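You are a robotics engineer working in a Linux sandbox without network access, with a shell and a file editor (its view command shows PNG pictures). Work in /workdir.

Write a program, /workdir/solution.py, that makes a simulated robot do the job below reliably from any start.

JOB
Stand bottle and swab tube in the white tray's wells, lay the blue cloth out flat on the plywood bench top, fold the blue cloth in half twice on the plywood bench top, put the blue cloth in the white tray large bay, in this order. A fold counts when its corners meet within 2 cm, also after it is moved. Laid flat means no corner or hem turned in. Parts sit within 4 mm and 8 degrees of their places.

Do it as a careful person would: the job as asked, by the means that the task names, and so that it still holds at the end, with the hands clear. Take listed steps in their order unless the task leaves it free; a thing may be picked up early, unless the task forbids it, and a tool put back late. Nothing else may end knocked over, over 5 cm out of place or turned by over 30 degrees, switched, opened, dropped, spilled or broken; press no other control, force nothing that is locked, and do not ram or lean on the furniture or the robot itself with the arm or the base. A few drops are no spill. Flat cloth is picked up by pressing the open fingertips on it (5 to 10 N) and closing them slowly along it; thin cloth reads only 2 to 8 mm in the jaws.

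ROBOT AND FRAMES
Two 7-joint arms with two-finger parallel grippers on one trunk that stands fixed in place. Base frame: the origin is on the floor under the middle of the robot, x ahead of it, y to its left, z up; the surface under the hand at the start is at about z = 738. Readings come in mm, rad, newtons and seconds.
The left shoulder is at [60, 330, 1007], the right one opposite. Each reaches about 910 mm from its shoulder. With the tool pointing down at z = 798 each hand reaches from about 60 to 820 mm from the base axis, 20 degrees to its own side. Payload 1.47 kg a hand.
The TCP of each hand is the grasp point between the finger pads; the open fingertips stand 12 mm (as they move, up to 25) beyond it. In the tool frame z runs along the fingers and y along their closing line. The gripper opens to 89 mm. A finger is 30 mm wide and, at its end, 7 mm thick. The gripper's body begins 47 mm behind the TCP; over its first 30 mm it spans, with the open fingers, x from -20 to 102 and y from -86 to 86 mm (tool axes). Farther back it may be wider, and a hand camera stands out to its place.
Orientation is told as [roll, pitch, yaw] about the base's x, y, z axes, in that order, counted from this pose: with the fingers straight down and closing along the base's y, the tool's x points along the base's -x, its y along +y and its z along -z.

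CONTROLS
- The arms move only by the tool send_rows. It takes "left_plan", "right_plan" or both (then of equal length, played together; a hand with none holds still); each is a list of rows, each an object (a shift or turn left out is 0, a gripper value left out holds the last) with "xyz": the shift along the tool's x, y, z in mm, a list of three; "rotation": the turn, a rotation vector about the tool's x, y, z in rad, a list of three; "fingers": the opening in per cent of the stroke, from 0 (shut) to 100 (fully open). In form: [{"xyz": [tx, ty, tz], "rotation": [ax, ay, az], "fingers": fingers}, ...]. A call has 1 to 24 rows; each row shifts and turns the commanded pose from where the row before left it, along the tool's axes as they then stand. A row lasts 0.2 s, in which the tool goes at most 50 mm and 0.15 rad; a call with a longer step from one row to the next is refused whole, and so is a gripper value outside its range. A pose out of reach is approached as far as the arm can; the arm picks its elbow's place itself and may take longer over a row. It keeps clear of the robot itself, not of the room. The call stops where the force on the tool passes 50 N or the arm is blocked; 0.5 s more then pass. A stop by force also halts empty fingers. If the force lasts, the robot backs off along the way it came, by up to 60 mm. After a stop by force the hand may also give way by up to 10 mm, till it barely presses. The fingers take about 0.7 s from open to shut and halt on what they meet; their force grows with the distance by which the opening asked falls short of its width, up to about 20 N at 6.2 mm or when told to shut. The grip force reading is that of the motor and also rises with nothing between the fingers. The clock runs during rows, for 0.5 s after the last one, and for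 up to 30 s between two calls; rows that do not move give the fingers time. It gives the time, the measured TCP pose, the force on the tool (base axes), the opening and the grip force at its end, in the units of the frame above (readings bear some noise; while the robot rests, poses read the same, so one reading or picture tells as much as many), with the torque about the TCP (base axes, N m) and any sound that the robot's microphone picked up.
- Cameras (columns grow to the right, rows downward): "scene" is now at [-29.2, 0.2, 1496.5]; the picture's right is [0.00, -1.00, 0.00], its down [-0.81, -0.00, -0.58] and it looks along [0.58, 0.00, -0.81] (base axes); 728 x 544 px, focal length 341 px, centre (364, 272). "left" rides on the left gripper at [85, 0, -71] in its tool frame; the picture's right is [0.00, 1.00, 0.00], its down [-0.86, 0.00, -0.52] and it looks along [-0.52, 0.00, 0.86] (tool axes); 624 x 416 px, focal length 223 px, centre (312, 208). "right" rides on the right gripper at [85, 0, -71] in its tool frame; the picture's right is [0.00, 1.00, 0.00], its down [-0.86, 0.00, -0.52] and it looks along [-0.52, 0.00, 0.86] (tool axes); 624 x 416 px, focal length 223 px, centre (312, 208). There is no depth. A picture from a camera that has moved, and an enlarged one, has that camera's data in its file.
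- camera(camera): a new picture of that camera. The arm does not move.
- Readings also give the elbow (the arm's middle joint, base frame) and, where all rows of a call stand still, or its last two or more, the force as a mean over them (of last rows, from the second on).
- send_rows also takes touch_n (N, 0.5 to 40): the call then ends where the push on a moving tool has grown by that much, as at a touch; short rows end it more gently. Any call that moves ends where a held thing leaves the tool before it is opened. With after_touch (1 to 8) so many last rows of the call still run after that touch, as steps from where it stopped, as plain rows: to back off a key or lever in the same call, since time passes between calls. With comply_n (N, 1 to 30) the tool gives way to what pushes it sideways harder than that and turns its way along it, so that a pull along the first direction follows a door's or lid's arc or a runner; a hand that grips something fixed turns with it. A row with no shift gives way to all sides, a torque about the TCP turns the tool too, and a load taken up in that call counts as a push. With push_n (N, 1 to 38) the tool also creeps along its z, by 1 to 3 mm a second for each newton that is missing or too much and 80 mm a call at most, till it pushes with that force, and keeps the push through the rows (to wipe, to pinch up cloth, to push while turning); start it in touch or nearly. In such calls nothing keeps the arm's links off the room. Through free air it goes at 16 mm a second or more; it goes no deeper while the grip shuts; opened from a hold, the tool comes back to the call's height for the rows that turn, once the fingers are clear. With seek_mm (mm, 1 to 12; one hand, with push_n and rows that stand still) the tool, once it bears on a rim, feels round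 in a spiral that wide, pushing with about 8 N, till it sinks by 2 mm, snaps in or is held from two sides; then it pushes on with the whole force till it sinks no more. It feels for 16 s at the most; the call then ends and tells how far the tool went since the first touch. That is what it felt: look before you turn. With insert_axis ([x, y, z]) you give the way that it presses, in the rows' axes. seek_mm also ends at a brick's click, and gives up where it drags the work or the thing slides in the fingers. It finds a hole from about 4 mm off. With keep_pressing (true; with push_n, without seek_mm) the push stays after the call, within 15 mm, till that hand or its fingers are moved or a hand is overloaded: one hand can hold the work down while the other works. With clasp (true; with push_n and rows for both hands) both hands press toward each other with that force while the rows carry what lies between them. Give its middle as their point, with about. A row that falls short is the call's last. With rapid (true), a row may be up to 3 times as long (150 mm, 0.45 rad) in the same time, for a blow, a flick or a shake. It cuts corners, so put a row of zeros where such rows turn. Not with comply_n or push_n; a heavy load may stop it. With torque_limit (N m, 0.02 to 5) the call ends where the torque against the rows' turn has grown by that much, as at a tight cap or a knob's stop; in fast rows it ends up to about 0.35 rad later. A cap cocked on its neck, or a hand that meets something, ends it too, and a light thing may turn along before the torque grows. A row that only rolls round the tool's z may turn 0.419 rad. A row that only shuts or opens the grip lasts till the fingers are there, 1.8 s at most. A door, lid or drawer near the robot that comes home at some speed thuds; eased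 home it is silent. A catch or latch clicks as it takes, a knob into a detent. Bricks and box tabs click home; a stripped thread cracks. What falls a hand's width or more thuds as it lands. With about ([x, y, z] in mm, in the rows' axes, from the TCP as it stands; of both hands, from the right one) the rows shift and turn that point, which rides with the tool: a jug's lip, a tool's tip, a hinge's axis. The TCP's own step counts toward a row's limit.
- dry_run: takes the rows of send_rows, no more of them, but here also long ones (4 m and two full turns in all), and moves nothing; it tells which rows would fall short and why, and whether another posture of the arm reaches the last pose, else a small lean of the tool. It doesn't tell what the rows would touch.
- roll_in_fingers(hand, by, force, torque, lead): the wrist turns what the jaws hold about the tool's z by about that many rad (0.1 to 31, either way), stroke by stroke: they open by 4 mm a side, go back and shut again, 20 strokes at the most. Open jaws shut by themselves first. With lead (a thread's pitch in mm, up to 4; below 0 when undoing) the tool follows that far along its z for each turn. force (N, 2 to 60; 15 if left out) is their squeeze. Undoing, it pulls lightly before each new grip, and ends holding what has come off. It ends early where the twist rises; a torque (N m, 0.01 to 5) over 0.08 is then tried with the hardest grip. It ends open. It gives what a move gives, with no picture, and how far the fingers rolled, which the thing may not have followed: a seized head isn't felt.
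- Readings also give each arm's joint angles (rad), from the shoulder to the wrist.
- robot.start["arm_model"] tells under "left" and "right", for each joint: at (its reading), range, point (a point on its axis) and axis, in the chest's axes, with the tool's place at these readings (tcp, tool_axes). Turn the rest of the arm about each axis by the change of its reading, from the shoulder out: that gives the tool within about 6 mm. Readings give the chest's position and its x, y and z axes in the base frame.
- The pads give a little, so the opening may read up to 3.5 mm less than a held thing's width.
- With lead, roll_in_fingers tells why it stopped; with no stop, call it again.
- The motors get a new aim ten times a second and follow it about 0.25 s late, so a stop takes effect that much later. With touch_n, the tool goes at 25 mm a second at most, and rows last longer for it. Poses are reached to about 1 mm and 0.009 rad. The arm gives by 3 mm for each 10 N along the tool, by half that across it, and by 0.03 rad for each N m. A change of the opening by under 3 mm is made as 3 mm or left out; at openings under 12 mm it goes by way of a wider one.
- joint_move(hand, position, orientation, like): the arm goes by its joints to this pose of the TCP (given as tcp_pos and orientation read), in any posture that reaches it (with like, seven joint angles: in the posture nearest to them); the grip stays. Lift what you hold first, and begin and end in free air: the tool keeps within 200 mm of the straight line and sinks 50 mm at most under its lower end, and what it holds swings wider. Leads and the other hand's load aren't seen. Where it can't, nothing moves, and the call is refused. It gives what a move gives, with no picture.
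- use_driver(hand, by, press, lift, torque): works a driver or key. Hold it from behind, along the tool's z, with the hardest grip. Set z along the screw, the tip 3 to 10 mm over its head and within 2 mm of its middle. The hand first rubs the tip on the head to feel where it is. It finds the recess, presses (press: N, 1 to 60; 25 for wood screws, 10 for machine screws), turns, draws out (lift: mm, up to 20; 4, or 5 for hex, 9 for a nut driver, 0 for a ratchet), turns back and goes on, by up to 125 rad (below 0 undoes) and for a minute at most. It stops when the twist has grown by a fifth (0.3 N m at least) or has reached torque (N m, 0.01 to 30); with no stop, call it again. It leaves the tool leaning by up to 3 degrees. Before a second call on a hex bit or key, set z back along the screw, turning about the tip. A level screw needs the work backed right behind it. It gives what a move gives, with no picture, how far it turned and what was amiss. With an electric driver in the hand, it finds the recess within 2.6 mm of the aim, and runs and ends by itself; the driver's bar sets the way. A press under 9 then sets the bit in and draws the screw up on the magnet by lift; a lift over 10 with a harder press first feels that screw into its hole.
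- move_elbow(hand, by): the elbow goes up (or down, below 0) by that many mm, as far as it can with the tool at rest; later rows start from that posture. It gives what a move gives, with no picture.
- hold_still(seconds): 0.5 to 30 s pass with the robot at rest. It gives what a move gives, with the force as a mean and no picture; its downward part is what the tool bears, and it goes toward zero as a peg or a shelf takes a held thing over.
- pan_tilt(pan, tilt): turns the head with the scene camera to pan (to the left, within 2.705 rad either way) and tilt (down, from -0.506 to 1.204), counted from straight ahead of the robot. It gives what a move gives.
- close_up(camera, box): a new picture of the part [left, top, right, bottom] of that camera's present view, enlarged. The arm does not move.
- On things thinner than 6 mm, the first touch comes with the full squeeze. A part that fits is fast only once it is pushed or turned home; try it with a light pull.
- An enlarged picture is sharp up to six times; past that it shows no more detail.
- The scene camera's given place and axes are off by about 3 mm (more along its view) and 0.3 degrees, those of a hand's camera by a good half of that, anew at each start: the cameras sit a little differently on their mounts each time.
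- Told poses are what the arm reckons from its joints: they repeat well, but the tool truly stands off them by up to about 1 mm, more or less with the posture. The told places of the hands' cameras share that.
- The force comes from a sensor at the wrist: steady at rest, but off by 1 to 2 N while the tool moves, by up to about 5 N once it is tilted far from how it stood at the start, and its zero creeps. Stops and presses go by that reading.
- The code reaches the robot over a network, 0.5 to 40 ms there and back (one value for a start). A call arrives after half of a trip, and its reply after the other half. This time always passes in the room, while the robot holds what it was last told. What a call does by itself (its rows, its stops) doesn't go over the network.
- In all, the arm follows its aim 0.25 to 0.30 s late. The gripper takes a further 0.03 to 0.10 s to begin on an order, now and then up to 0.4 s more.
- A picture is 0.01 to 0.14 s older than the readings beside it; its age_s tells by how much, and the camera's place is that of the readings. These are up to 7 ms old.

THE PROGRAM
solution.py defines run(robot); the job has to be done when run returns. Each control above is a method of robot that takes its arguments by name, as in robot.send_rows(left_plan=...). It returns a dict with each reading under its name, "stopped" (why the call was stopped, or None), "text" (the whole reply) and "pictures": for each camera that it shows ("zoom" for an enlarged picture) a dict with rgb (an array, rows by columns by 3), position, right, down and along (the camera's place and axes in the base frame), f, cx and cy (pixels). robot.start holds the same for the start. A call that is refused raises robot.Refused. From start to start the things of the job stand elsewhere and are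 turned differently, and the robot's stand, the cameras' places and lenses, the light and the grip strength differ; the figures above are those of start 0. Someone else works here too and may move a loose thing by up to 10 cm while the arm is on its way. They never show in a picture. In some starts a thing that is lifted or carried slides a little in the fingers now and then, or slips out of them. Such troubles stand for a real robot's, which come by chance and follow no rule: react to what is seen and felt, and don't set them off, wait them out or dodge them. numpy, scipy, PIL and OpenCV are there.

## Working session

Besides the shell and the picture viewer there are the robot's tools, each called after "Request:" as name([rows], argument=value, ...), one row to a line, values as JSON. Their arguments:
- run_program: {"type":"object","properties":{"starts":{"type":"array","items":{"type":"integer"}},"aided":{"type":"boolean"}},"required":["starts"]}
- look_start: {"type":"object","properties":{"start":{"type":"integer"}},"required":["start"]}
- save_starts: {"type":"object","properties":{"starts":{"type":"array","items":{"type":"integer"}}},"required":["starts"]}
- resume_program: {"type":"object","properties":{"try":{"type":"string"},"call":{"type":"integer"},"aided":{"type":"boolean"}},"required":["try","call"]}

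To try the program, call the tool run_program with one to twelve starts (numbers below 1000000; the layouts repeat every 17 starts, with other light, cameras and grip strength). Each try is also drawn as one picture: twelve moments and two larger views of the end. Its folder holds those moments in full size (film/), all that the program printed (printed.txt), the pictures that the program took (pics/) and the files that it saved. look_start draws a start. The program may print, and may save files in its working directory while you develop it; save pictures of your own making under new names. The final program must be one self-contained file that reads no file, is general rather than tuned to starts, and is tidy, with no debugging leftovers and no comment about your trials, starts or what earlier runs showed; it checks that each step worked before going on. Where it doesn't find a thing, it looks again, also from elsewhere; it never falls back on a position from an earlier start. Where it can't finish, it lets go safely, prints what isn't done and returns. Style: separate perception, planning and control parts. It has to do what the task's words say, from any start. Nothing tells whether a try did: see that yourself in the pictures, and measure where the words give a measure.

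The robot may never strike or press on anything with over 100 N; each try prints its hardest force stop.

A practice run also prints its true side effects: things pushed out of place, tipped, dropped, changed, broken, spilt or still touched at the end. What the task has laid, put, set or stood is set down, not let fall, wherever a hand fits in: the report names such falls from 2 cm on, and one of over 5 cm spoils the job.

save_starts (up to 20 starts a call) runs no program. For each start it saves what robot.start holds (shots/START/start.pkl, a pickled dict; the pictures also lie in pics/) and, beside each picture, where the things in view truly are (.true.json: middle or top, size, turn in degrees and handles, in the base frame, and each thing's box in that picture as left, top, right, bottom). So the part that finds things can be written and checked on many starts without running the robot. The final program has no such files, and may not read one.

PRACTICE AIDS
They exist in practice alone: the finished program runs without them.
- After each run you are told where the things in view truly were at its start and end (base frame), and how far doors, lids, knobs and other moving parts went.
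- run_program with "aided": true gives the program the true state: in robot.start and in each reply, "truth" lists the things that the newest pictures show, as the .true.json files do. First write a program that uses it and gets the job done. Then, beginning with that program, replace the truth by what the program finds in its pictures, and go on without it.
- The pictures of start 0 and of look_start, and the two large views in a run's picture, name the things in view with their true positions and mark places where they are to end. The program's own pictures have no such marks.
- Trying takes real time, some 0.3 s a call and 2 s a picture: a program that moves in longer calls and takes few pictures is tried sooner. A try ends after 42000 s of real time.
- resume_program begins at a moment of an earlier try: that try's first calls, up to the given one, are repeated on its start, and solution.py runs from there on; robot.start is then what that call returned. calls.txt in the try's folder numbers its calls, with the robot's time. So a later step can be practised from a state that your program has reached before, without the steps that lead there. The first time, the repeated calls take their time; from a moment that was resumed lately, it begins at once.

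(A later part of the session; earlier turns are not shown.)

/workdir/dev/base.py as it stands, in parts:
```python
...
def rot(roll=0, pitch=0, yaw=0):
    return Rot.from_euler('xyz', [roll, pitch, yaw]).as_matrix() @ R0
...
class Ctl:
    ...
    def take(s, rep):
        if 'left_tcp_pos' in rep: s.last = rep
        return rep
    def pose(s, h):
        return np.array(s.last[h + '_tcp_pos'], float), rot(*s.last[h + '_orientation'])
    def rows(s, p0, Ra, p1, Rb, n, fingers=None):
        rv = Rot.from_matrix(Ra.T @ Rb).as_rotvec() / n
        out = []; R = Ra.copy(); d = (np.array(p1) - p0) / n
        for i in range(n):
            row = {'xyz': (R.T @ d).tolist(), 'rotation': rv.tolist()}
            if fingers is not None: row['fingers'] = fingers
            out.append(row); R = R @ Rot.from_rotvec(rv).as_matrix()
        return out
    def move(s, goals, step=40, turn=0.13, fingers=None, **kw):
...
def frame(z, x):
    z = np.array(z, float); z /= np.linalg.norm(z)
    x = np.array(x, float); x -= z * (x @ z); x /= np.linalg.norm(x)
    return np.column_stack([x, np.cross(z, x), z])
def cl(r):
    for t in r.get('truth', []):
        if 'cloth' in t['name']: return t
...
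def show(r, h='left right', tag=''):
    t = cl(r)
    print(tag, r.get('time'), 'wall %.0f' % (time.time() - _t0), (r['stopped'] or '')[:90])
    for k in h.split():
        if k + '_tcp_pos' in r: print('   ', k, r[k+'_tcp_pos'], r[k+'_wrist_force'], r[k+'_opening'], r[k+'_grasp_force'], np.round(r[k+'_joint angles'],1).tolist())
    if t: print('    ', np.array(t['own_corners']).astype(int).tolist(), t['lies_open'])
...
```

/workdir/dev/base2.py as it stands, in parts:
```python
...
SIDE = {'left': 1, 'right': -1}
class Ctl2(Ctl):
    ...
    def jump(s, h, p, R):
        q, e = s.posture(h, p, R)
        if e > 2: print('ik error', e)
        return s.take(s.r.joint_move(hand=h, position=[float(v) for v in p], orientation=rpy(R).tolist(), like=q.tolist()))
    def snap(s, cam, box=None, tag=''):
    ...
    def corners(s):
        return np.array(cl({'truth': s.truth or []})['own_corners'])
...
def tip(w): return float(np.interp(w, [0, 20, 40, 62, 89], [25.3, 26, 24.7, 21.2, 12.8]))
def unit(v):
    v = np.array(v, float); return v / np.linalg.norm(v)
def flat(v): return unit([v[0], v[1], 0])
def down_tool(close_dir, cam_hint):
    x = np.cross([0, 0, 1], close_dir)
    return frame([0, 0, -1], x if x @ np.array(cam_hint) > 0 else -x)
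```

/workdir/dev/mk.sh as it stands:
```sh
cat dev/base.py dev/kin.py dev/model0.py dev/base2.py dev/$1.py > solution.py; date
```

Request:
resume_program(try="008_start0", call=61, aided=true)

```text
start 0: the program ran to its end; ended at 234 s after 66 calls; force stops 1, the hardest at 63 N; side effects: none; picture: runs/010_start0/film.png
truly, at the start (base frame, mm): orange cleaner bottle middle [381.0, -198.0, 757.0], turned -98.0 degrees; green swab tube middle [392.0, -288.0, 751.0], turned -100.0 degrees; blue cloth middle [565.0, -233.0, 760.0], its own corners [[686.0, -295.0, 739.0], [641.0, -213.0, 739.0], [492.0, -171.0, 742.0], [517.0, -290.0, 759.0]], 27% lying open; plywood bench top top [669.0, 214.0, 738.0], turned -89.0 degrees; white tray large bay top [434.0, 308.0, 742.0], turned -89.0 degrees; white cleaning tray middle [471.0, 309.0, 753.0], turned -89.0 degrees
truly, at the end (base frame, mm): orange cleaner bottle middle [379.0, -208.0, 757.0], turned -98.0 degrees; green swab tube middle [392.0, -288.0, 751.0], turned -100.0 degrees; blue cloth middle [538.0, -13.0, 742.0], its own corners [[696.0, 143.0, 744.0], [605.0, -169.0, 739.0], [387.0, -177.0, 745.0], [388.0, 143.0, 739.0]], 78% lying open; plywood bench top top [669.0, 214.0, 738.0], turned -89.0 degrees; white tray large bay top [498.0, 255.0, 742.0], turned -91.0 degrees; white cleaning tray middle [535.0, 254.0, 753.0], turned -91.0 degrees
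edge 50 22 push1 close time 6.0 [-0.1, -0.2, 7.2] [-1.8, 0.3, 6.8] 3.5 4.8
   lifted 2.6 1.9 1.8 19.8 [ -2.   18.  -24.1] [  7.1 -17.  -43.1] wall 37
pressed [-0.1, -0.2, 3.6] [-1.5, -0.4, 6.2]
edge 50 22 pos close time 8.3 [0.0, 0.0, 3.7] [-0.2, 0.3, 5.1] 3.2 3.5
   lifted 3.2 1.9 3.3 19.5 [ -2.5  21.9 -25.2] [  3.2 -18.6 -25.9] wall 94
pressed [-0.5, -0.1, 4.3] [-0.6, 0.0, 3.7]
diag 50 38 pos close time 8.4 [0.0, -1.9, 3.8] [0.2, 1.4, 4.2] 2.9 3.2
   lifted 1.9 1.9 2.6 19.6 [ 22.1  35.3 -56.7] [  4.4 -11.2 -56.1] wall 162
pressed [-0.6, -0.2, 4.0] [-0.3, -0.3, 4.5]
edge 40 12 pos close time 7.4 [-0.6, -0.8, 5.0] [-0.7, 0.9, 5.0] 2.6 1.9
   lifted 2.6 1.9 19.9 2.5 [  3.3  13.2 -54.6] [ -1.7 -13.2 -57.9] wall 220
pressed [0.4, 0.9, 8.8] [-0.9, -0.1, 5.3]
side 50 22 pos close time 40.6 [0.2, -2.4, 7.1] [0.1, 3.3, 8.3] 31.4 1.9
   lifted 31.4 1.9 11.3 19.5 [ 66.2  -8.5 -52.5] [ 25.3 -45.5 -47.9] wall 459
pressed [2.3, -0.6, 12.0] [-0.1, -0.3, 3.9]
edge 60 33 pos close time 7.8 [0.2, -0.3, 3.9] [0.4, 0.2, 1.3] 53.8 48.3
   lifted 49.3 48.0 0.1 0.2 [ 38.2  16.2 -54.4] [ 30.1 -32.6 -55.7] wall 538
stopped stopped in row 1 (left hand): the force on the tool passed its limit at 63 N (the readings are from after the stop); the commanded pose is now the measured one
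edge 40 20 push1 close time 6.0 [-1.0, -0.7, 6.9] [1.8, 0.5, 6.2] 0.0 3.2
stopped stopped in row 3 (left hand): the held thing left the tool; the commanded pose is now the measured one
   lifted 0.0 2.9 14.5 2.1 [ 51.3   6.  -51.3] [ -5.4 -19.6 -55. ] wall 604
[[ 696.  143.  744.]
 [ 605. -169.  739.]
 [ 387. -177.  745.]
 [ 388.  143.  739.]]
```

```bash
cd /workdir; D=$(ls -d runs/* | tail -1); cat $D/printed.txt | head -12; python3 dev/view.py 4 450
```

```text
edge 50 22 push1 close time 6.0 [-0.1, -0.2, 7.2] [-1.8, 0.3, 6.8] 3.5 4.8
   lifted 2.6 1.9 1.8 19.8 [ -2.   18.  -24.1] [  7.1 -17.  -43.1] wall 37
pressed [-0.1, -0.2, 3.6] [-1.5, -0.4, 6.2]
edge 50 22 pos close time 8.3 [0.0, 0.0, 3.7] [-0.2, 0.3, 5.1] 3.2 3.5
   lifted 3.2 1.9 3.3 19.5 [ -2.5  21.9 -25.2] [  3.2 -18.6 -25.9] wall 94
pressed [-0.5, -0.1, 4.3] [-0.6, 0.0, 3.7]
diag 50 38 pos close time 8.4 [0.0, -1.9, 3.8] [0.2, 1.4, 4.2] 2.9 3.2
   lifted 1.9 1.9 2.6 19.6 [ 22.1  35.3 -56.7] [  4.4 -11.2 -56.1] wall 162
pressed [-0.6, -0.2, 4.0] [-0.3, -0.3, 4.5]
edge 40 12 pos close time 7.4 [-0.6, -0.8, 5.0] [-0.7, 0.9, 5.0] 2.6 1.9
   lifted 2.6 1.9 19.9 2.5 [  3.3  13.2 -54.6] [ -1.7 -13.2 -57.9] wall 220
pressed [0.4, 0.9, 8.8] [-0.9, -0.1, 5.3]
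```

View /workdir/tmp/a.png

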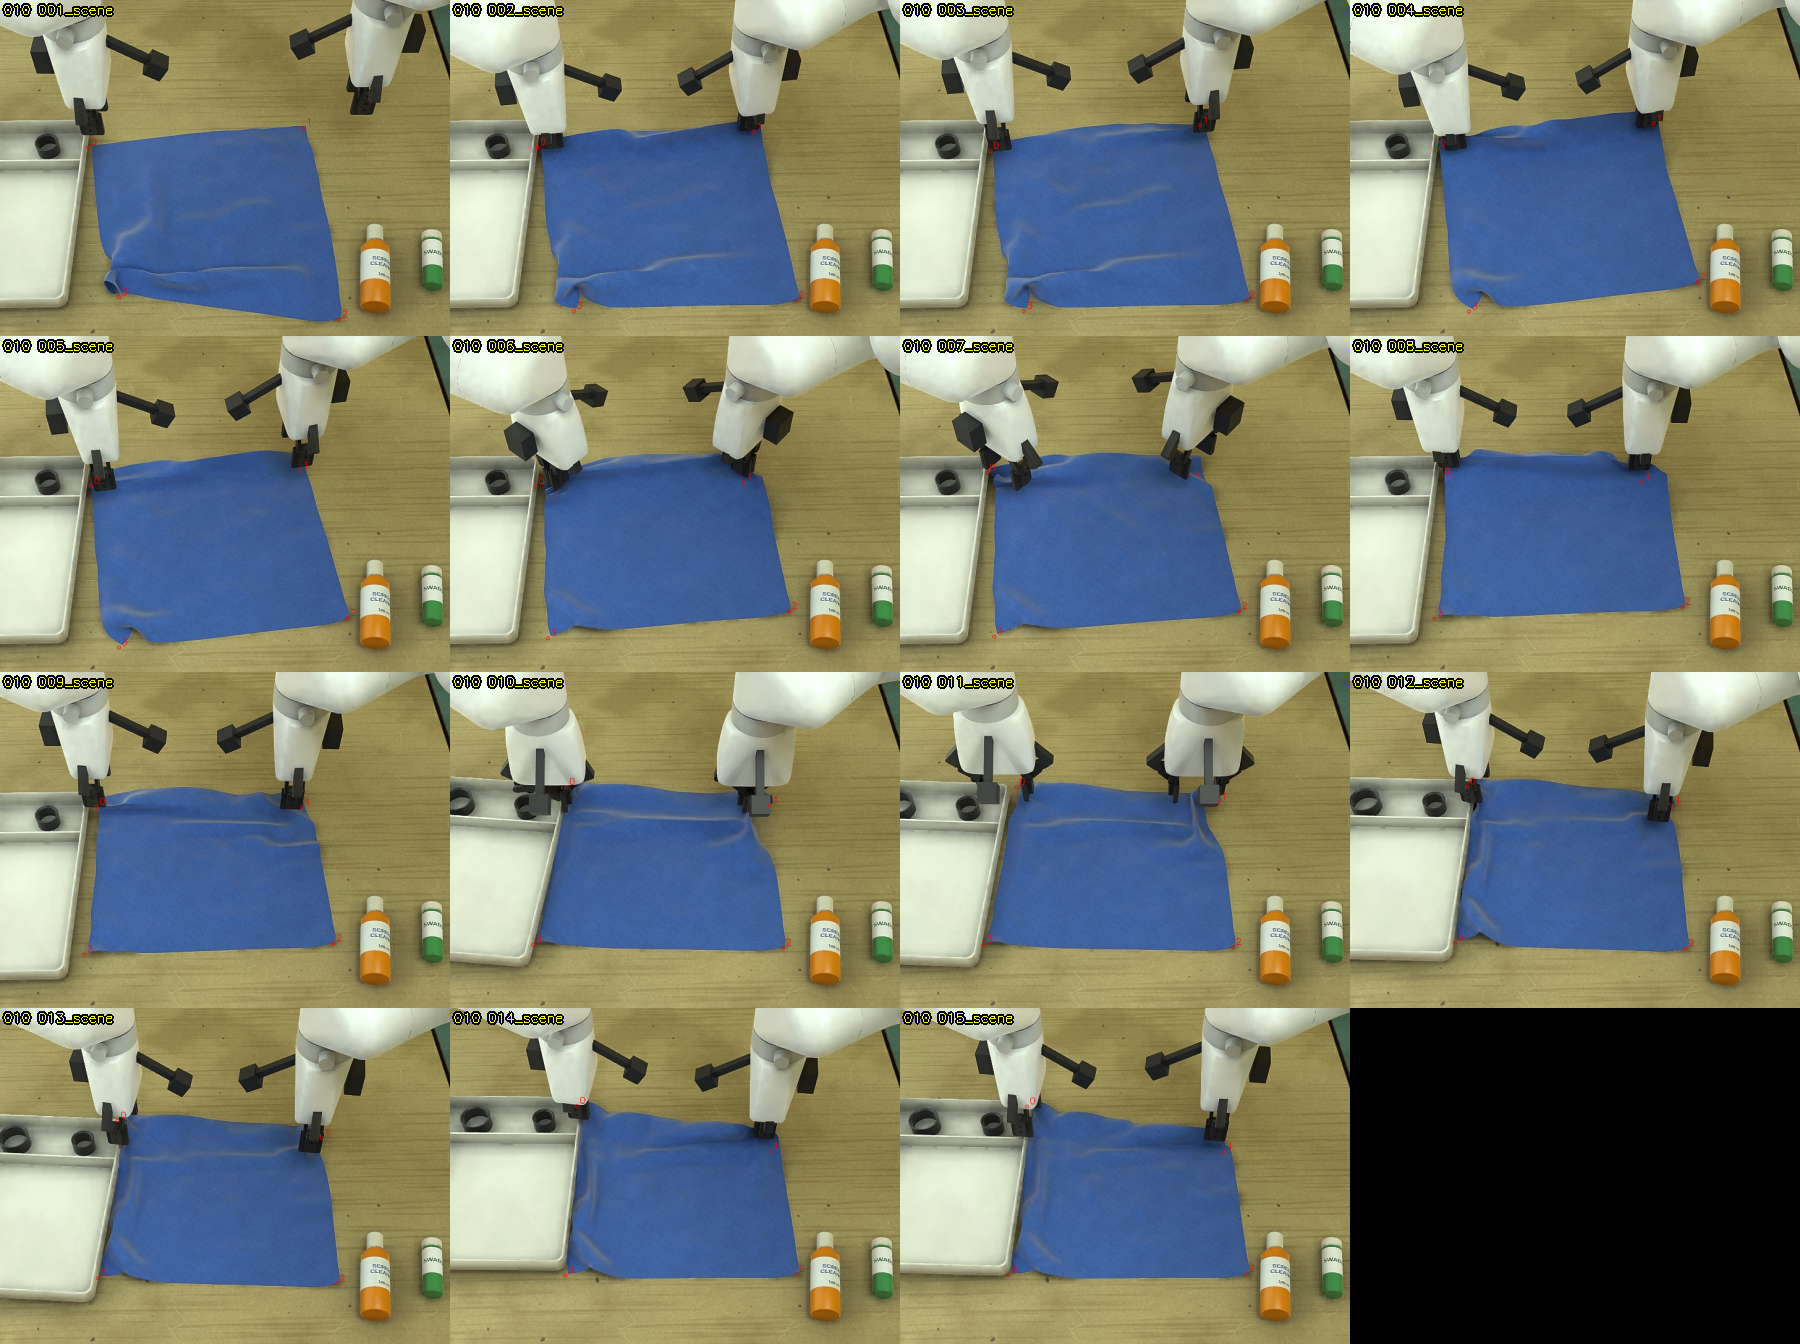

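```bash
cd /workdir; cat >> dev/base2.py <<'EOF'
def turn(axis, a): return Rot.from_rotvec(unit(axis) * a).as_matrix()
UP = np.array([0, 0, 1.0])
def follow(c, paths, fingers=None, step=40, ang=0.13, **kw):
    """paths: {hand: [(p,R) or (p,R,fingers)...]} same length"""
    cur = {h: c.pose(h) for h in paths}; plans = {h: [] for h in paths}
    for k in range(len(next(iter(paths.values())))):
        n = 1
        for h in paths:
            p, R = paths[h][k][:2]
            n = max(n, int(np.ceil(np.linalg.norm(p - cur[h][0]) / step)), int(np.ceil(Rot.from_matrix(cur[h][1].T @ R).magnitude() / ang)))
        for h in paths:
            p, R = paths[h][k][:2]; f = paths[h][k][2] if len(paths[h][k]) > 2 else fingers
            plans[h] += c.rows(cur[h][0], cur[h][1], p, R, n, f); cur[h] = (np.array(p, float), R)
    n = len(next(iter(plans.values())))
    for i in range(0, n, 24):
        rep = c.take(c.r.send_rows(**{h + '_plan': pl[i:i + 24] for h, pl in plans.items()}, **kw))
        if rep['stopped']: print('stopped', rep['stopped']); break
    for h in paths:
        e = np.linalg.norm(c.pose(h)[0] - cur[h][0])
        if e > 4: print('SHORT', h, e, rep['text'][-300:])
    return rep
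def pinch(c, G, w, Z, force=7):
    G = {h: (np.array([P[0], P[1], Z + 1.5 + tip(w)]), R) for h, (P, R) in G.items()}
    follow(c, {h: [(P + [0,0,25], R), (P + [0,0,1], R)] for h, (P, R) in G.items()}, fingers=w / 0.89)
    r = c.take(c.r.send_rows(**{h + '_plan': [{}, {}, {'fingers': 0}] for h in G}, push_n=force))
    r = c.take(c.r.send_rows(**{h + '_plan': [{'fingers': 0}] for h in G}))
    print('pinched', r['time'], [(r[h + '_opening'], r[h + '_grasp_force'], r[h + '_wrist_force'][2]) for h in G])
BOX = [250, 170, 490, 350]
EOF
cat > dev/e9.py <<'EOF'
def edge_grasps(C, i, j, inward, a, d):
    G = {}
    for h, p, q in (('left', i, j), ('right', j, i)):
        e = flat(C[q] - C[p]); n = np.cross([0,0,1], e); n *= np.sign(n @ inward)
        G[h] = (C[p] + e * a + n * d, down_tool(n, e))
    return G
def run(robot):
    c = Ctl2(robot); Z = 738.0; X = np.array([1.0, 0, 0])
    c.jump('right', [600,-200,860], rot(yaw=-np.pi/2)); c.jump('left', [560,170,860], rot(yaw=np.pi/2))
    c.snap('scene', BOX); C = c.corners()
    G = edge_grasps(C, 0, 1, -X, 22, 24); pinch(c, G, 46, Z)
    W = np.linalg.norm(G['left'][0] - G['right'][0]) - 4
    RL, RR = rot(yaw=np.pi/2), rot(yaw=-np.pi/2); Y = -10
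    def pair(pts, **kw):
        return follow(c, {'left': [(np.array([p[0], Y + W/2, Z + p[1]]), RL) + tuple(p[2:]) for p in pts], 'right': [(np.array([p[0], Y - W/2, Z + p[1]]), RR) + tuple(p[2:]) for p in pts]}, **kw)
    show(pair([(560, 100), (450, 300), (330, 360)], fingers=0, step=30)); c.snap('scene')
    show(pair([(420, 300), (640, 90), (700, 42)], fingers=0, step=25)); c.snap('scene', BOX)
    show(pair([(712, 42, 30), (720, 42, 45), (740, 70, 45), (740, 130, 45)], step=20)); c.snap('scene', BOX); C = c.corners()
    G = edge_grasps(C, 0, 1, -X, 22, 22); pinch(c, G, 44, Z)
    c.snap('scene', BOX); C = c.corners(); print(C)
    tilt = {'left': 0.7, 'right': 0.25}; paths = {}; ends = {}
    for h, i, k in (('left', 0, 3), ('right', 1, 2)):
        p0, Ra = c.pose(h); t0 = p0 + Ra[:, 2] * 25
        u = flat(C[k] - C[i]); e = flat(C[1 - i] - C[i])
        t1 = C[k] + e * 22 - u * 38; t1[2] = Z + 14
        ax = np.cross(UP, u); D = np.linalg.norm((t1 - t0)[:2]); paths[h] = []
        for s in np.linspace(0, 1, 13)[1:]:
            a = s * np.pi; f = (1 - np.cos(a)) / 2
            t = t0 + (t1 - t0) * f + UP * np.sin(a) * D * 0.36
            R = turn(ax, tilt[h] * s) @ Ra
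            paths[h].append((t - R[:, 2] * 25, R))
        ends[h] = (paths[h][-1][0], R, u)
    show(follow(c, {h: p[:6] for h, p in paths.items()}, step=25, fingers=0)); c.snap('scene', BOX)
    show(follow(c, {h: p[6:] for h, p in paths.items()}, step=25, fingers=0)); c.snap('scene', BOX); c.snap('left'); c.snap('right'); print(c.corners())
    out = {}
    for h, (p, R, u) in ends.items():
        side = R[:, 1] * np.sign(R[:, 1] @ -u)
        p1 = p + side * 16
        out[h] = [(p1, R, 36), (p1, R, 36), (p1 - R[:, 2] * 30 + u * 10, R, 36), (p1 - R[:, 2] * 60 + UP * 60, R, 36)]
    show(follow(c, {h: p[:2] for h, p in out.items()}, step=20)); c.snap('left'); c.snap('right'); print(c.corners())
    show(follow(c, {h: p[2:] for h, p in out.items()}, step=20))
    show(c.move({'left': ([420, 300, 1000], RL), 'right': ([420, -320, 1000], RR)}))
    c.snap('scene', BOX); print(c.corners(), cl({'truth': c.truth}))
EOF
sh dev/mk.sh e9
```

```text
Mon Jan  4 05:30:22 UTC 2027
```

Request:
resume_program(try="008_start0", call=61, aided=true)

```text
start 0: the program ran to its end; ended at 127 s after 28 calls; force stops 0; side effects: none; picture: runs/011_start0/film.png
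truly, at the start (base frame, mm): orange cleaner bottle middle [381.0, -198.0, 757.0], turned -98.0 degrees; green swab tube middle [392.0, -288.0, 751.0], turned -100.0 degrees; blue cloth middle [565.0, -233.0, 760.0], its own corners [[686.0, -295.0, 739.0], [641.0, -213.0, 739.0], [492.0, -171.0, 742.0], [517.0, -290.0, 759.0]], 27% lying open; plywood bench top top [669.0, 214.0, 738.0], turned -89.0 degrees; white tray large bay top [434.0, 308.0, 742.0], turned -89.0 degrees; white cleaning tray middle [471.0, 309.0, 753.0], turned -89.0 degrees
truly, at the end (base frame, mm): orange cleaner bottle middle [379.0, -208.0, 757.0], turned -98.0 degrees; green swab tube middle [392.0, -288.0, 751.0], turned -100.0 degrees; blue cloth middle [503.0, -26.0, 741.0], its own corners [[465.0, 139.0, 741.0], [487.0, -192.0, 741.0], [444.0, -196.0, 745.0], [414.0, 134.0, 746.0]], 47% lying open; plywood bench top top [669.0, 214.0, 738.0], turned -89.0 degrees; white tray large bay top [434.0, 308.0, 742.0], turned -89.0 degrees; white cleaning tray middle [471.0, 309.0, 753.0], turned -89.0 degrees
[4.363, -2.443]
chest position: [0.1, 0.0, 1006.8]
chest axes: [[1.0, 0.0, 0.0], [0.0, 1.0, 0.0], [0.0, 0.0, 1.0]]
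head pan, tilt: [0.002, 0.948]
SHORT right 6.183904935582229 023]
right_elbow: [221.9, -342.0, 1256.1]
left joints allow a turn about the tool's z of: [2.793, -4.887]
right joints allow a turn about the tool's z of: [4.363, -2.443]
chest position: [0.1, 0.0, 1006.8]
chest axes: [[1.0, 0.0, 0.0], [0.0, 1.0, 0.0], [0.0, 0.0, 1.0]]
head pan, tilt: [0.002, 0.948]
 118.7 wall 134 
    left [563.6, 124.3, 851.6] [0.7, -0.6, 0.2] 1.9 19.4 [-0.0, 0.3, 0.4, 2.2, -0.6, 0.5, -0.6]
    right [591.2, -162.2, 848.3] [0.2, 0.2, 0.0] 1.9 20.1 [-0.3, 0.4, 0.6, 2.0, -0.4, 0.7, -1.0]
     [[581, 144, 817], [599, -174, 812], [444, -196, 745], [413, 134, 745]] 0.6
 121.6 wall 150 
    left [436.2, 113.5, 770.9] [-0.2, 0.0, -0.3] 1.9 20.4 [0.2, 0.2, 0.4, 2.5, -1.9, 0.5, 0.9]
    right [474.5, -170.6, 776.2] [0.0, 0.1, 0.6] 1.9 19.7 [-0.2, 0.2, 0.5, 2.5, -0.7, 0.2, -0.7]
     [[464, 134, 746], [487, -182, 742], [444, -196, 745], [414, 133, 746]] 0.47
[[ 464.  134.  746.]
 [ 487. -183.  741.]
 [ 444. -196.  745.]
 [ 414.  134.  746.]]
 122.7 wall 157 
    left [448.6, 115.2, 782.0] [-0.1, -0.4, 0.0] 32.0 0.1 [0.2, 0.2, 0.4, 2.5, -1.9, 0.5, 0.8]
    right [490.5, -169.9, 780.5] [0.1, 0.2, 0.3] 32.0 0.1 [-0.2, 0.3, 0.5, 2.5, -0.7, 0.3, -0.7]
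     [[469, 136, 745], [503, -183, 744], [444, -196, 745], [413, 134, 746]] 0.47
[[ 469.  136.  745.]
 [ 502. -183.  744.]
 [ 444. -196.  745.]
 [ 413.  134.  746.]]
 124.8 wall 162 
    left [408.5, 112.2, 887.0] [-0.2, -0.4, -0.3] 32.0 0.0 [0.3, -0.3, 0.3, 2.7, -1.2, 0.4, 0.2]
    right [474.8, -171.3, 898.3] [-0.3, 0.2, 0.0] 32.0 0.0 [-0.3, -0.2, 0.7, 2.5, 0.0, 0.6, -1.3]
     [[465, 139, 741], [487, -192, 741], [444, -196, 745], [414, 134, 746]] 0.47
 126.8 wall 163 
    left [419.4, 298.8, 1001.0] [0.3, -0.2, -0.1] 32.0 0.1 [0.6, -0.4, -0.5, 2.3, -0.2, 1.2, -1.3]
    right [420.5, -320.2, 1000.4] [-0.2, 0.3, 0.1] 32.0 0.0 [-0.4, -0.4, 0.3, 2.3, 0.1, 1.2, -1.7]
     [[465, 139, 741], [487, -192, 741], [444, -196, 745], [414, 134, 746]] 0.47
[[ 465.  139.  741.]
 [ 487. -192.  741.]
 [ 444. -196.  745.]
 [ 414.  134.  746.]] {'name': 'blue cloth', 'centre': [503.0, -26.0, 741.0], 'corners': [[414.0, 134.0, 746.0], [444.0, -196.0, 745.0], [590.0, -188.0, 739.0], [564.0, 147.0, 757.0]], 'top_z': 757.0, 'own_corners': [[465.0, 139.0, 741.0], [487.0, -192.0, 741.0], [444.0, -196.0, 745.0], [414.0, 134.0, 746.0]], 'lies_open': 0.47}
```

```bash
cd /workdir; D=$(ls -d runs/* | tail -1); cat $D/printed.txt | head -24; python3 dev/view.py 4 450
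```

```text
pinched 95.9 [(2.6, 4.0, 5.8), (2.6, 3.4, 7.6)]
 100.1 wall 56 
    left [329.8, 134.4, 1095.8] [-0.2, -0.5, 0.1] 2.6 3.9 [-0.1, -0.6, 0.5, 2.1, 0.3, 1.6, -1.3]
    right [330.7, -154.5, 1096.0] [0.0, 0.2, 0.0] 2.6 3.5 [-0.2, -0.6, 0.6, 2.1, 0.3, 1.6, -1.3]
     [[330, 151, 1074], [339, -174, 1056], [312, -190, 789], [300, 138, 768]] 0.12
 105.1 wall 78 
    left [698.4, 134.5, 777.2] [0.0, 0.0, 0.2] 2.6 3.7 [0.0, 1.0, 0.5, 1.2, -0.4, 1.1, -1.1]
    right [701.0, -152.8, 779.4] [0.1, 0.4, 0.1] 2.6 3.7 [-0.1, 1.0, 0.5, 1.2, -0.5, 1.1, -1.1]
     [[699, 151, 756], [709, -172, 739], [420, -190, 745], [396, 140, 745]] 0.91
 107.4 wall 83 
    left [740.3, 133.9, 868.5] [0.0, -0.6, 0.2] 39.7 0.0 [0.1, 1.1, 0.4, 0.7, -0.4, 1.4, -1.2]
    right [739.7, -154.5, 868.7] [-0.1, 0.1, -0.2] 39.7 0.1 [0.0, 1.1, 0.5, 0.8, -0.4, 1.4, -1.2]
     [[715, 157, 739], [733, -172, 739], [420, -190, 745], [396, 140, 745]] 0.96
pinched 115.8 [(6.1, 2.0, 5.9), (1.9, 19.8, 6.7)]
[[ 698.  156.  739.]
 [ 716. -169.  739.]
 [ 444. -196.  745.]
 [ 413.  134.  745.]]
SHORT left 5.667231193288556 023]
right_elbow: [221.9, -342.0, 1256.1]
left joints allow a turn about the tool's z of: [2.793, -4.887]
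right joints allow a turn about the tool's z of: [4.363, -2.443]
chest position: [0.1, 0.0, 1006.8]
chest axes: [[1.0, 0.0, 0.0], [0.0, 1.0, 0.0], [0.0, 0.0, 1.0]]
```

View /workdir/tmp/a.png

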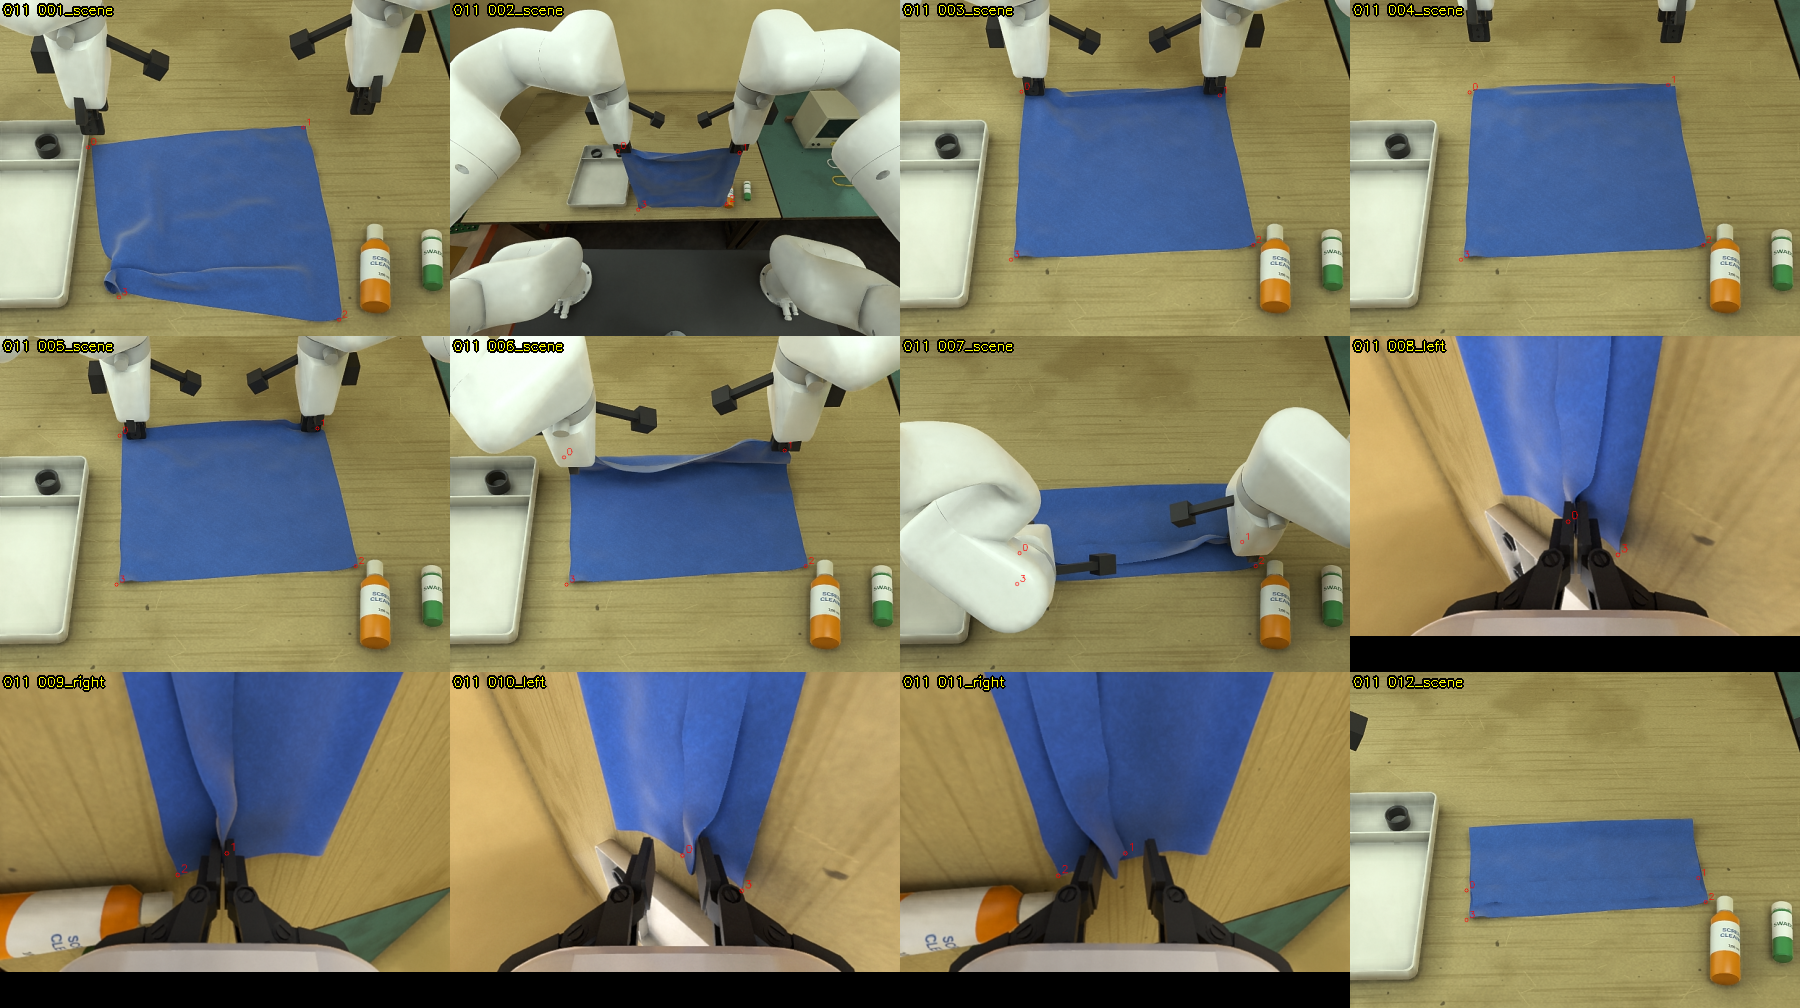

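```bash
cd /workdir; sed -n '62,75p' runs/011_start0/calls.txt; python3 dev/view.py 2 900 runs/011_start0/snap004* runs/011_start0/snap012*
```

```text
62 83.0 s joint_move
63 87.5 s joint_move
64 87.5 s close_up
65 89.1 s send_rows
66 95.1 s send_rows
67 95.9 s send_rows
68 100.1 s send_rows
69 100.1 s camera
70 105.1 s send_rows
71 105.2 s close_up
72 107.4 s send_rows
73 107.5 s close_up
74 109.0 s send_rows
75 115.0 s send_rows
```

View /workdir/tmp/a.png

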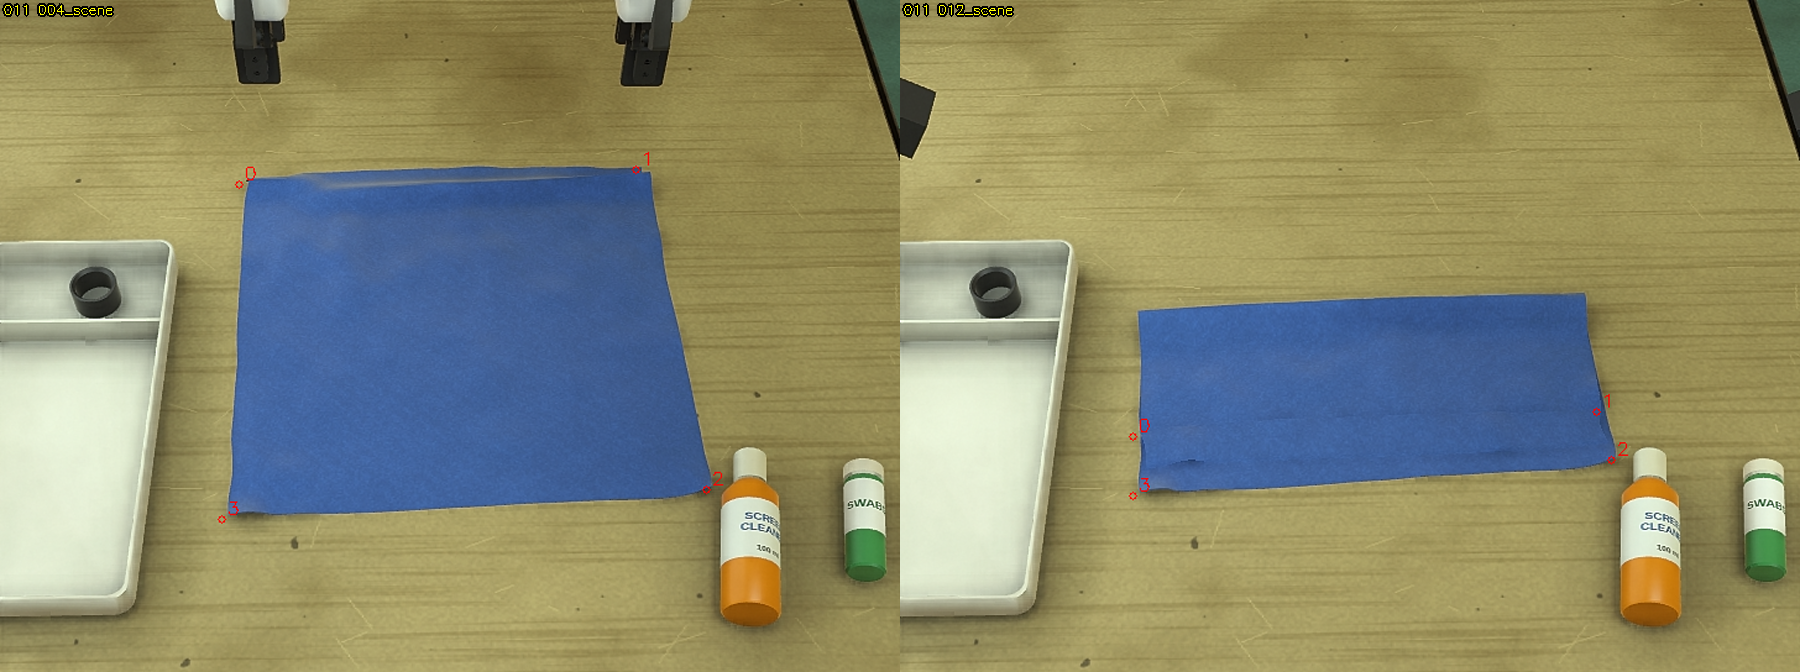

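```bash
cd /workdir; cat > dev/e10.py <<'EOF'
Z = 738.0
def pair_pose(mid, ang, W, h, inward, tilt=0.0):
    """mid xy, ang: yaw of the line from base y, h fingertip height"""
    out = {}
    for hand, s in SIDE.items():
        o = s * np.array([-np.sin(ang), np.cos(ang), 0])
        R = frame(-UP * np.cos(tilt) - o * np.sin(tilt), -o if inward else o)
        t = np.array([mid[0], mid[1], Z + h]) + o * W / 2
        out[hand] = (t - R[:, 2] * 25.3, R)
    return out
def run(robot):
    c = Ctl2(robot); X = np.array([1.0, 0, 0])
    def pair(pts, W, inward, tilt=0.0, **kw):
        P = [pair_pose(p[0], p[1], W, p[2], inward, tilt) for p in pts]
        return follow(c, {h: [q[h] + tuple(p[3:]) for p, q in zip(pts, P)] for h in SIDE}, **kw)
    def report():
        c.snap('scene', BOX); t = cl({'truth': c.truth}); C = c.corners()
        print(c.last['time'], C.tolist(), t['corners'], t['lies_open'], t['top_z']); print(np.round(np.linalg.norm(C[:, None] - C[None], axis=2)))
        return C, np.array(t['corners'])
    C, O = report()
    a = C[3] + flat(C[0] - C[3]) * 165; b = C[2] + flat(C[1] - C[2]) * 165
    e = flat(a - b); ang = np.arctan2(-e[0], e[1]); W = np.linalg.norm(a - b) - 44; mid = (a + b) / 2
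    pair([(mid, ang, 40)], W, True)
    pinch(c, pair_pose(mid, ang, W, 0, True), 46, Z); report()
    W -= 2
    pair([(mid, ang, 100), (mid, ang, 190)], W, True, step=25, fingers=0); report()
    A1 = 1.05; n = np.array([np.cos(A1), np.sin(A1), 0]); M = np.array([500, -20, 0])
    pair([(M + n * 110, A1, 190)], W, True, step=25, fingers=0)
    pair([(M + n * 60, A1, 150), (M - n * 50, A1, 45), (M - n * 82, A1, 15)], W, True, step=20, fingers=0)
    pair([(M - n * 92, A1, 15, 30), (M - n * 96, A1, 15, 40), (M - n * 105, A1, 60, 40), (M - n * 105, A1, 130, 40)], W, True, step=20)
    show(c.move({'left': ([450, 220, 950], rot(yaw=np.pi)), 'right': ([450, -260, 950], rot(yaw=-np.pi))}))
    C, O = report()
    n = flat(O.mean(0) * 0 + n); e = np.cross(UP, n)
    s = O @ e; lo = O[np.argsort(s)[:2]]; hi = O[np.argsort(s)[2:]]
    lo = lo[np.argsort(lo @ n)]; hi = hi[np.argsort(hi @ n)]
    b = (lo[0] + hi[0]) / 2; a = (lo[1] + hi[1]) / 2
    e = flat(a - b); ang = np.arctan2(-e[0], e[1]); W = np.linalg.norm(a - b) - 36; mid = (a + b) / 2; T = 0.18
    print(ang, W)
    pair([(mid, ang, 120)], W + 120, False, T); pair([(mid, ang, 40)], W, False, T)
    G = pair_pose(mid, ang, W, 0, False, T); pinch(c, G, 46, Z + 3.5); report()
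    pair([(mid, ang, 100), (mid, ang, 190)], W, False, T, step=25, fingers=0); report()
    n = X; M = np.array([480, 0, 0])
    pair([(M + n * 110, 0, 190)], W, False, T, step=25, fingers=0)
    pair([(M + n * 60, 0, 150), (M - n * 50, 0, 48), (M - n * 82, 0, 18)], W, False, T, step=20, fingers=0)
    pair([(M - n * 92, 0, 18, 30), (M - n * 96, 0, 18, 40), (M - n * 105, 0, 60, 40), (M - n * 105, 0, 130, 40)], W, False, T, step=20)
    show(pair([(M, 0, 200)], 420, False, T))
    C, O = report()
    c.snap('left'); c.snap('right')
EOF
sh dev/mk.sh e10
```

```text
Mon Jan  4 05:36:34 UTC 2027
```

Request:
resume_program(try="011_start0", call=73, aided=true)

```text
start 0: the program ran to its end; ended at 159 s after 28 calls; force stops 0; side effects: none; picture: runs/012_start0/film.png
truly, at the start (base frame, mm): orange cleaner bottle middle [381.0, -198.0, 757.0], turned -98.0 degrees; green swab tube middle [392.0, -288.0, 751.0], turned -100.0 degrees; blue cloth middle [565.0, -233.0, 760.0], its own corners [[686.0, -295.0, 739.0], [641.0, -213.0, 739.0], [492.0, -171.0, 742.0], [517.0, -290.0, 759.0]], 27% lying open; plywood bench top top [669.0, 214.0, 738.0], turned -89.0 degrees; white tray large bay top [434.0, 308.0, 742.0], turned -89.0 degrees; white cleaning tray middle [471.0, 309.0, 753.0], turned -89.0 degrees
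truly, at the end (base frame, mm): orange cleaner bottle middle [379.0, -208.0, 757.0], turned -98.0 degrees; green swab tube middle [392.0, -288.0, 751.0], turned -100.0 degrees; blue cloth middle [466.0, -8.0, 744.0], its own corners [[527.0, 78.0, 739.0], [547.0, 77.0, 739.0], [571.0, 23.0, 739.0], [567.0, 27.0, 739.0]], 28% lying open; plywood bench top top [669.0, 214.0, 738.0], turned -89.0 degrees; white tray large bay top [434.0, 308.0, 742.0], turned -89.0 degrees; white cleaning tray middle [471.0, 309.0, 753.0], turned -89.0 degrees
.   0. 332.]
 [  7. 331. 332.   0.]]
SHORT right 9.656467160873634 t by 9.0 mm and 0.052 rad)
left joints allow a turn about the tool's z of: [2.967, -3.84]
right joints allow a turn about the tool's z of: [5.061, -1.047]
chest position: [-0.0, -0.1, 1006.8]
chest axes: [[1.0, 0.0, 0.0001], [0.0, 1.0, 0.0001], [-0.0001, -0.0001, 1.0]]
head pan, tilt: [0.002, 0.948]
 132.5 wall 164 
    left [449.8, 221.3, 950.4] [0.0, -0.1, -0.1] 35.2 0.0 [-0.3, -0.2, 0.5, 2.3, 0.1, 1.0, 0.2]
    right [450.6, -260.3, 950.5] [0.0, -0.1, 0.2] 35.2 0.0 [-0.6, -0.3, 0.7, 2.3, 0.2, 1.1, -0.0]
     [[387, 119, 739], [677, -45, 746], [672, -53, 739], [385, 115, 739]] 0.5
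132.5 [[387.0, 119.0, 739.0], [677.0, -45.0, 746.0], [672.0, -53.0, 739.0], [385.0, 115.0, 739.0]] [[308.0, -21.0, 754.0], [599.0, -183.0, 755.0], [677.0, -45.0, 746.0], [387.0, 119.0, 739.0]] 0.5 757.0
[[  0. 333. 333.   4.]
 [333.   0.  12. 333.]
 [333.  12.   0. 333.]
 [  4. 333. 333.   0.]]
-0.5140956521374503 124.08513360084376
pinched 145.7 [(2.9, 6.7, 7.2), (3.2, 7.2, 6.7)]
145.7 [[409.0, 107.0, 739.0], [654.0, -49.0, 743.0], [657.0, -61.0, 739.0], [407.0, 107.0, 739.0]] [[329.0, -33.0, 753.0], [564.0, -184.0, 755.0], [657.0, -61.0, 739.0], [407.0, 107.0, 739.0]] 0.45 762.0
[[  0. 290. 300.   2.]
 [290.   0.  13. 292.]
 [300.  13.   0. 301.]
 [  2. 292. 301.   0.]]
SHORT left 4.85099985146676 ight_elbow: [39.9, -232.0, 1287.1]
left joints allow a turn about the tool's z of: [5.236, -1.571]
right joints allow a turn about the tool's z of: [1.222, -5.411]
chest position: [0.2, 0.0, 1006.8]
chest axes: [[1.0, 0.0, -0.0001], [0.0, 1.0, 0.0], [0.0001, 0.0, 1.0]]
head pan, tilt: [0.002, 0.948]
148.0 [[519.0, 42.0, 774.0], [540.0, 25.0, 775.0], [518.0, 14.0, 755.0], [509.0, 22.0, 756.0]] [[426.0, -86.0, 777.0], [469.0, -114.0, 774.0], [543.0, 33.0, 908.0], [522.0, 44.0, 823.0]] 0.06 942.0
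[[ 0. 27. 34. 29.]
 [27.  0. 32. 36.]
 [34. 32.  0. 12.]
 [29. 36. 12.  0.]]
 158.4 wall 262 
    left [480.2, 213.3, 962.0] [-0.3, -0.3, 0.5] 35.2 0.1 [-0.1, -0.1, 0.3, 2.2, 0.3, 1.0, 1.6]
    right [480.1, -213.9, 962.6] [0.1, 0.3, 0.1] 35.2 0.1 [-1.6, 0.4, 1.9, 2.2, -0.3, 1.1, 2.0]
     [[527, 78, 739], [547, 77, 739], [571, 23, 739], [567, 27, 739]] 0.28
158.4 [[527.0, 78.0, 739.0], [547.0, 77.0, 739.0], [571.0, 23.0, 739.0], [567.0, 27.0, 739.0]] [[381.0, -81.0, 746.0], [550.0, -83.0, 748.0], [547.0, 77.0, 739.0], [379.0, 84.0, 745.0]] 0.28 764.0
[[ 0. 20. 70. 65.]
 [20.  0. 59. 54.]
 [70. 59.  0.  6.]
 [65. 54.  6.  0.]]
```

```bash
cd /workdir; D=$(ls -d runs/* | tail -1); cat $D/printed.txt | head -24; python3 dev/view.py 3 600
```

```text
107.5 [[715.0, 157.0, 739.0], [733.0, -172.0, 739.0], [420.0, -190.0, 745.0], [396.0, 140.0, 745.0]] [[396.0, 140.0, 745.0], [420.0, -190.0, 745.0], [733.0, -172.0, 739.0], [715.0, 157.0, 739.0]] 0.96 754.0
[[  0. 329. 455. 320.]
 [329.   0. 314. 459.]
 [455. 314.   0. 331.]
 [320. 459. 331.   0.]]
pinched 117.1 [(2.6, 2.4, 6.1), (2.6, 8.0, 8.5)]
117.1 [[706.0, 160.0, 739.0], [733.0, -173.0, 739.0], [441.0, -191.0, 745.0], [416.0, 140.0, 745.0]] [[416.0, 140.0, 745.0], [441.0, -191.0, 745.0], [733.0, -173.0, 739.0], [706.0, 160.0, 739.0]] 0.89 758.0
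[[  0. 334. 440. 291.]
 [334.   0. 293. 446.]
 [440. 293.   0. 332.]
 [291. 446. 332.   0.]]
SHORT left 4.504251659369858 ght_elbow: [205.1, -341.1, 1267.0]
left joints allow a turn about the tool's z of: [2.618, -4.189]
right joints allow a turn about the tool's z of: [4.363, -2.269]
chest position: [0.1, 0.0, 1006.8]
chest axes: [[1.0, 0.0, -0.0001], [0.0, 1.0, 0.0], [0.0001, 0.0, 1.0]]
head pan, tilt: [0.002, 0.948]
SHORT right 4.849188686437927 ght_elbow: [205.1, -341.1, 1267.0]
left joints allow a turn about the tool's z of: [2.618, -4.189]
right joints allow a turn about the tool's z of: [4.363, -2.269]
chest position: [0.1, 0.0, 1006.8]
chest axes: [[1.0, 0.0, -0.0001], [0.0, 1.0, 0.0], [0.0001, 0.0, 1.0]]
head pan, tilt: [0.002, 0.948]
119.4 [[562.0, 150.0, 777.0], [593.0, -181.0, 774.0], [577.0, -183.0, 775.0], [558.0, 148.0, 772.0]] [[558.0, 148.0, 772.0], [577.0, -183.0, 775.0], [593.0, -182.0, 822.0], [570.0, 147.0, 791.0]] 0.07 940.0
```

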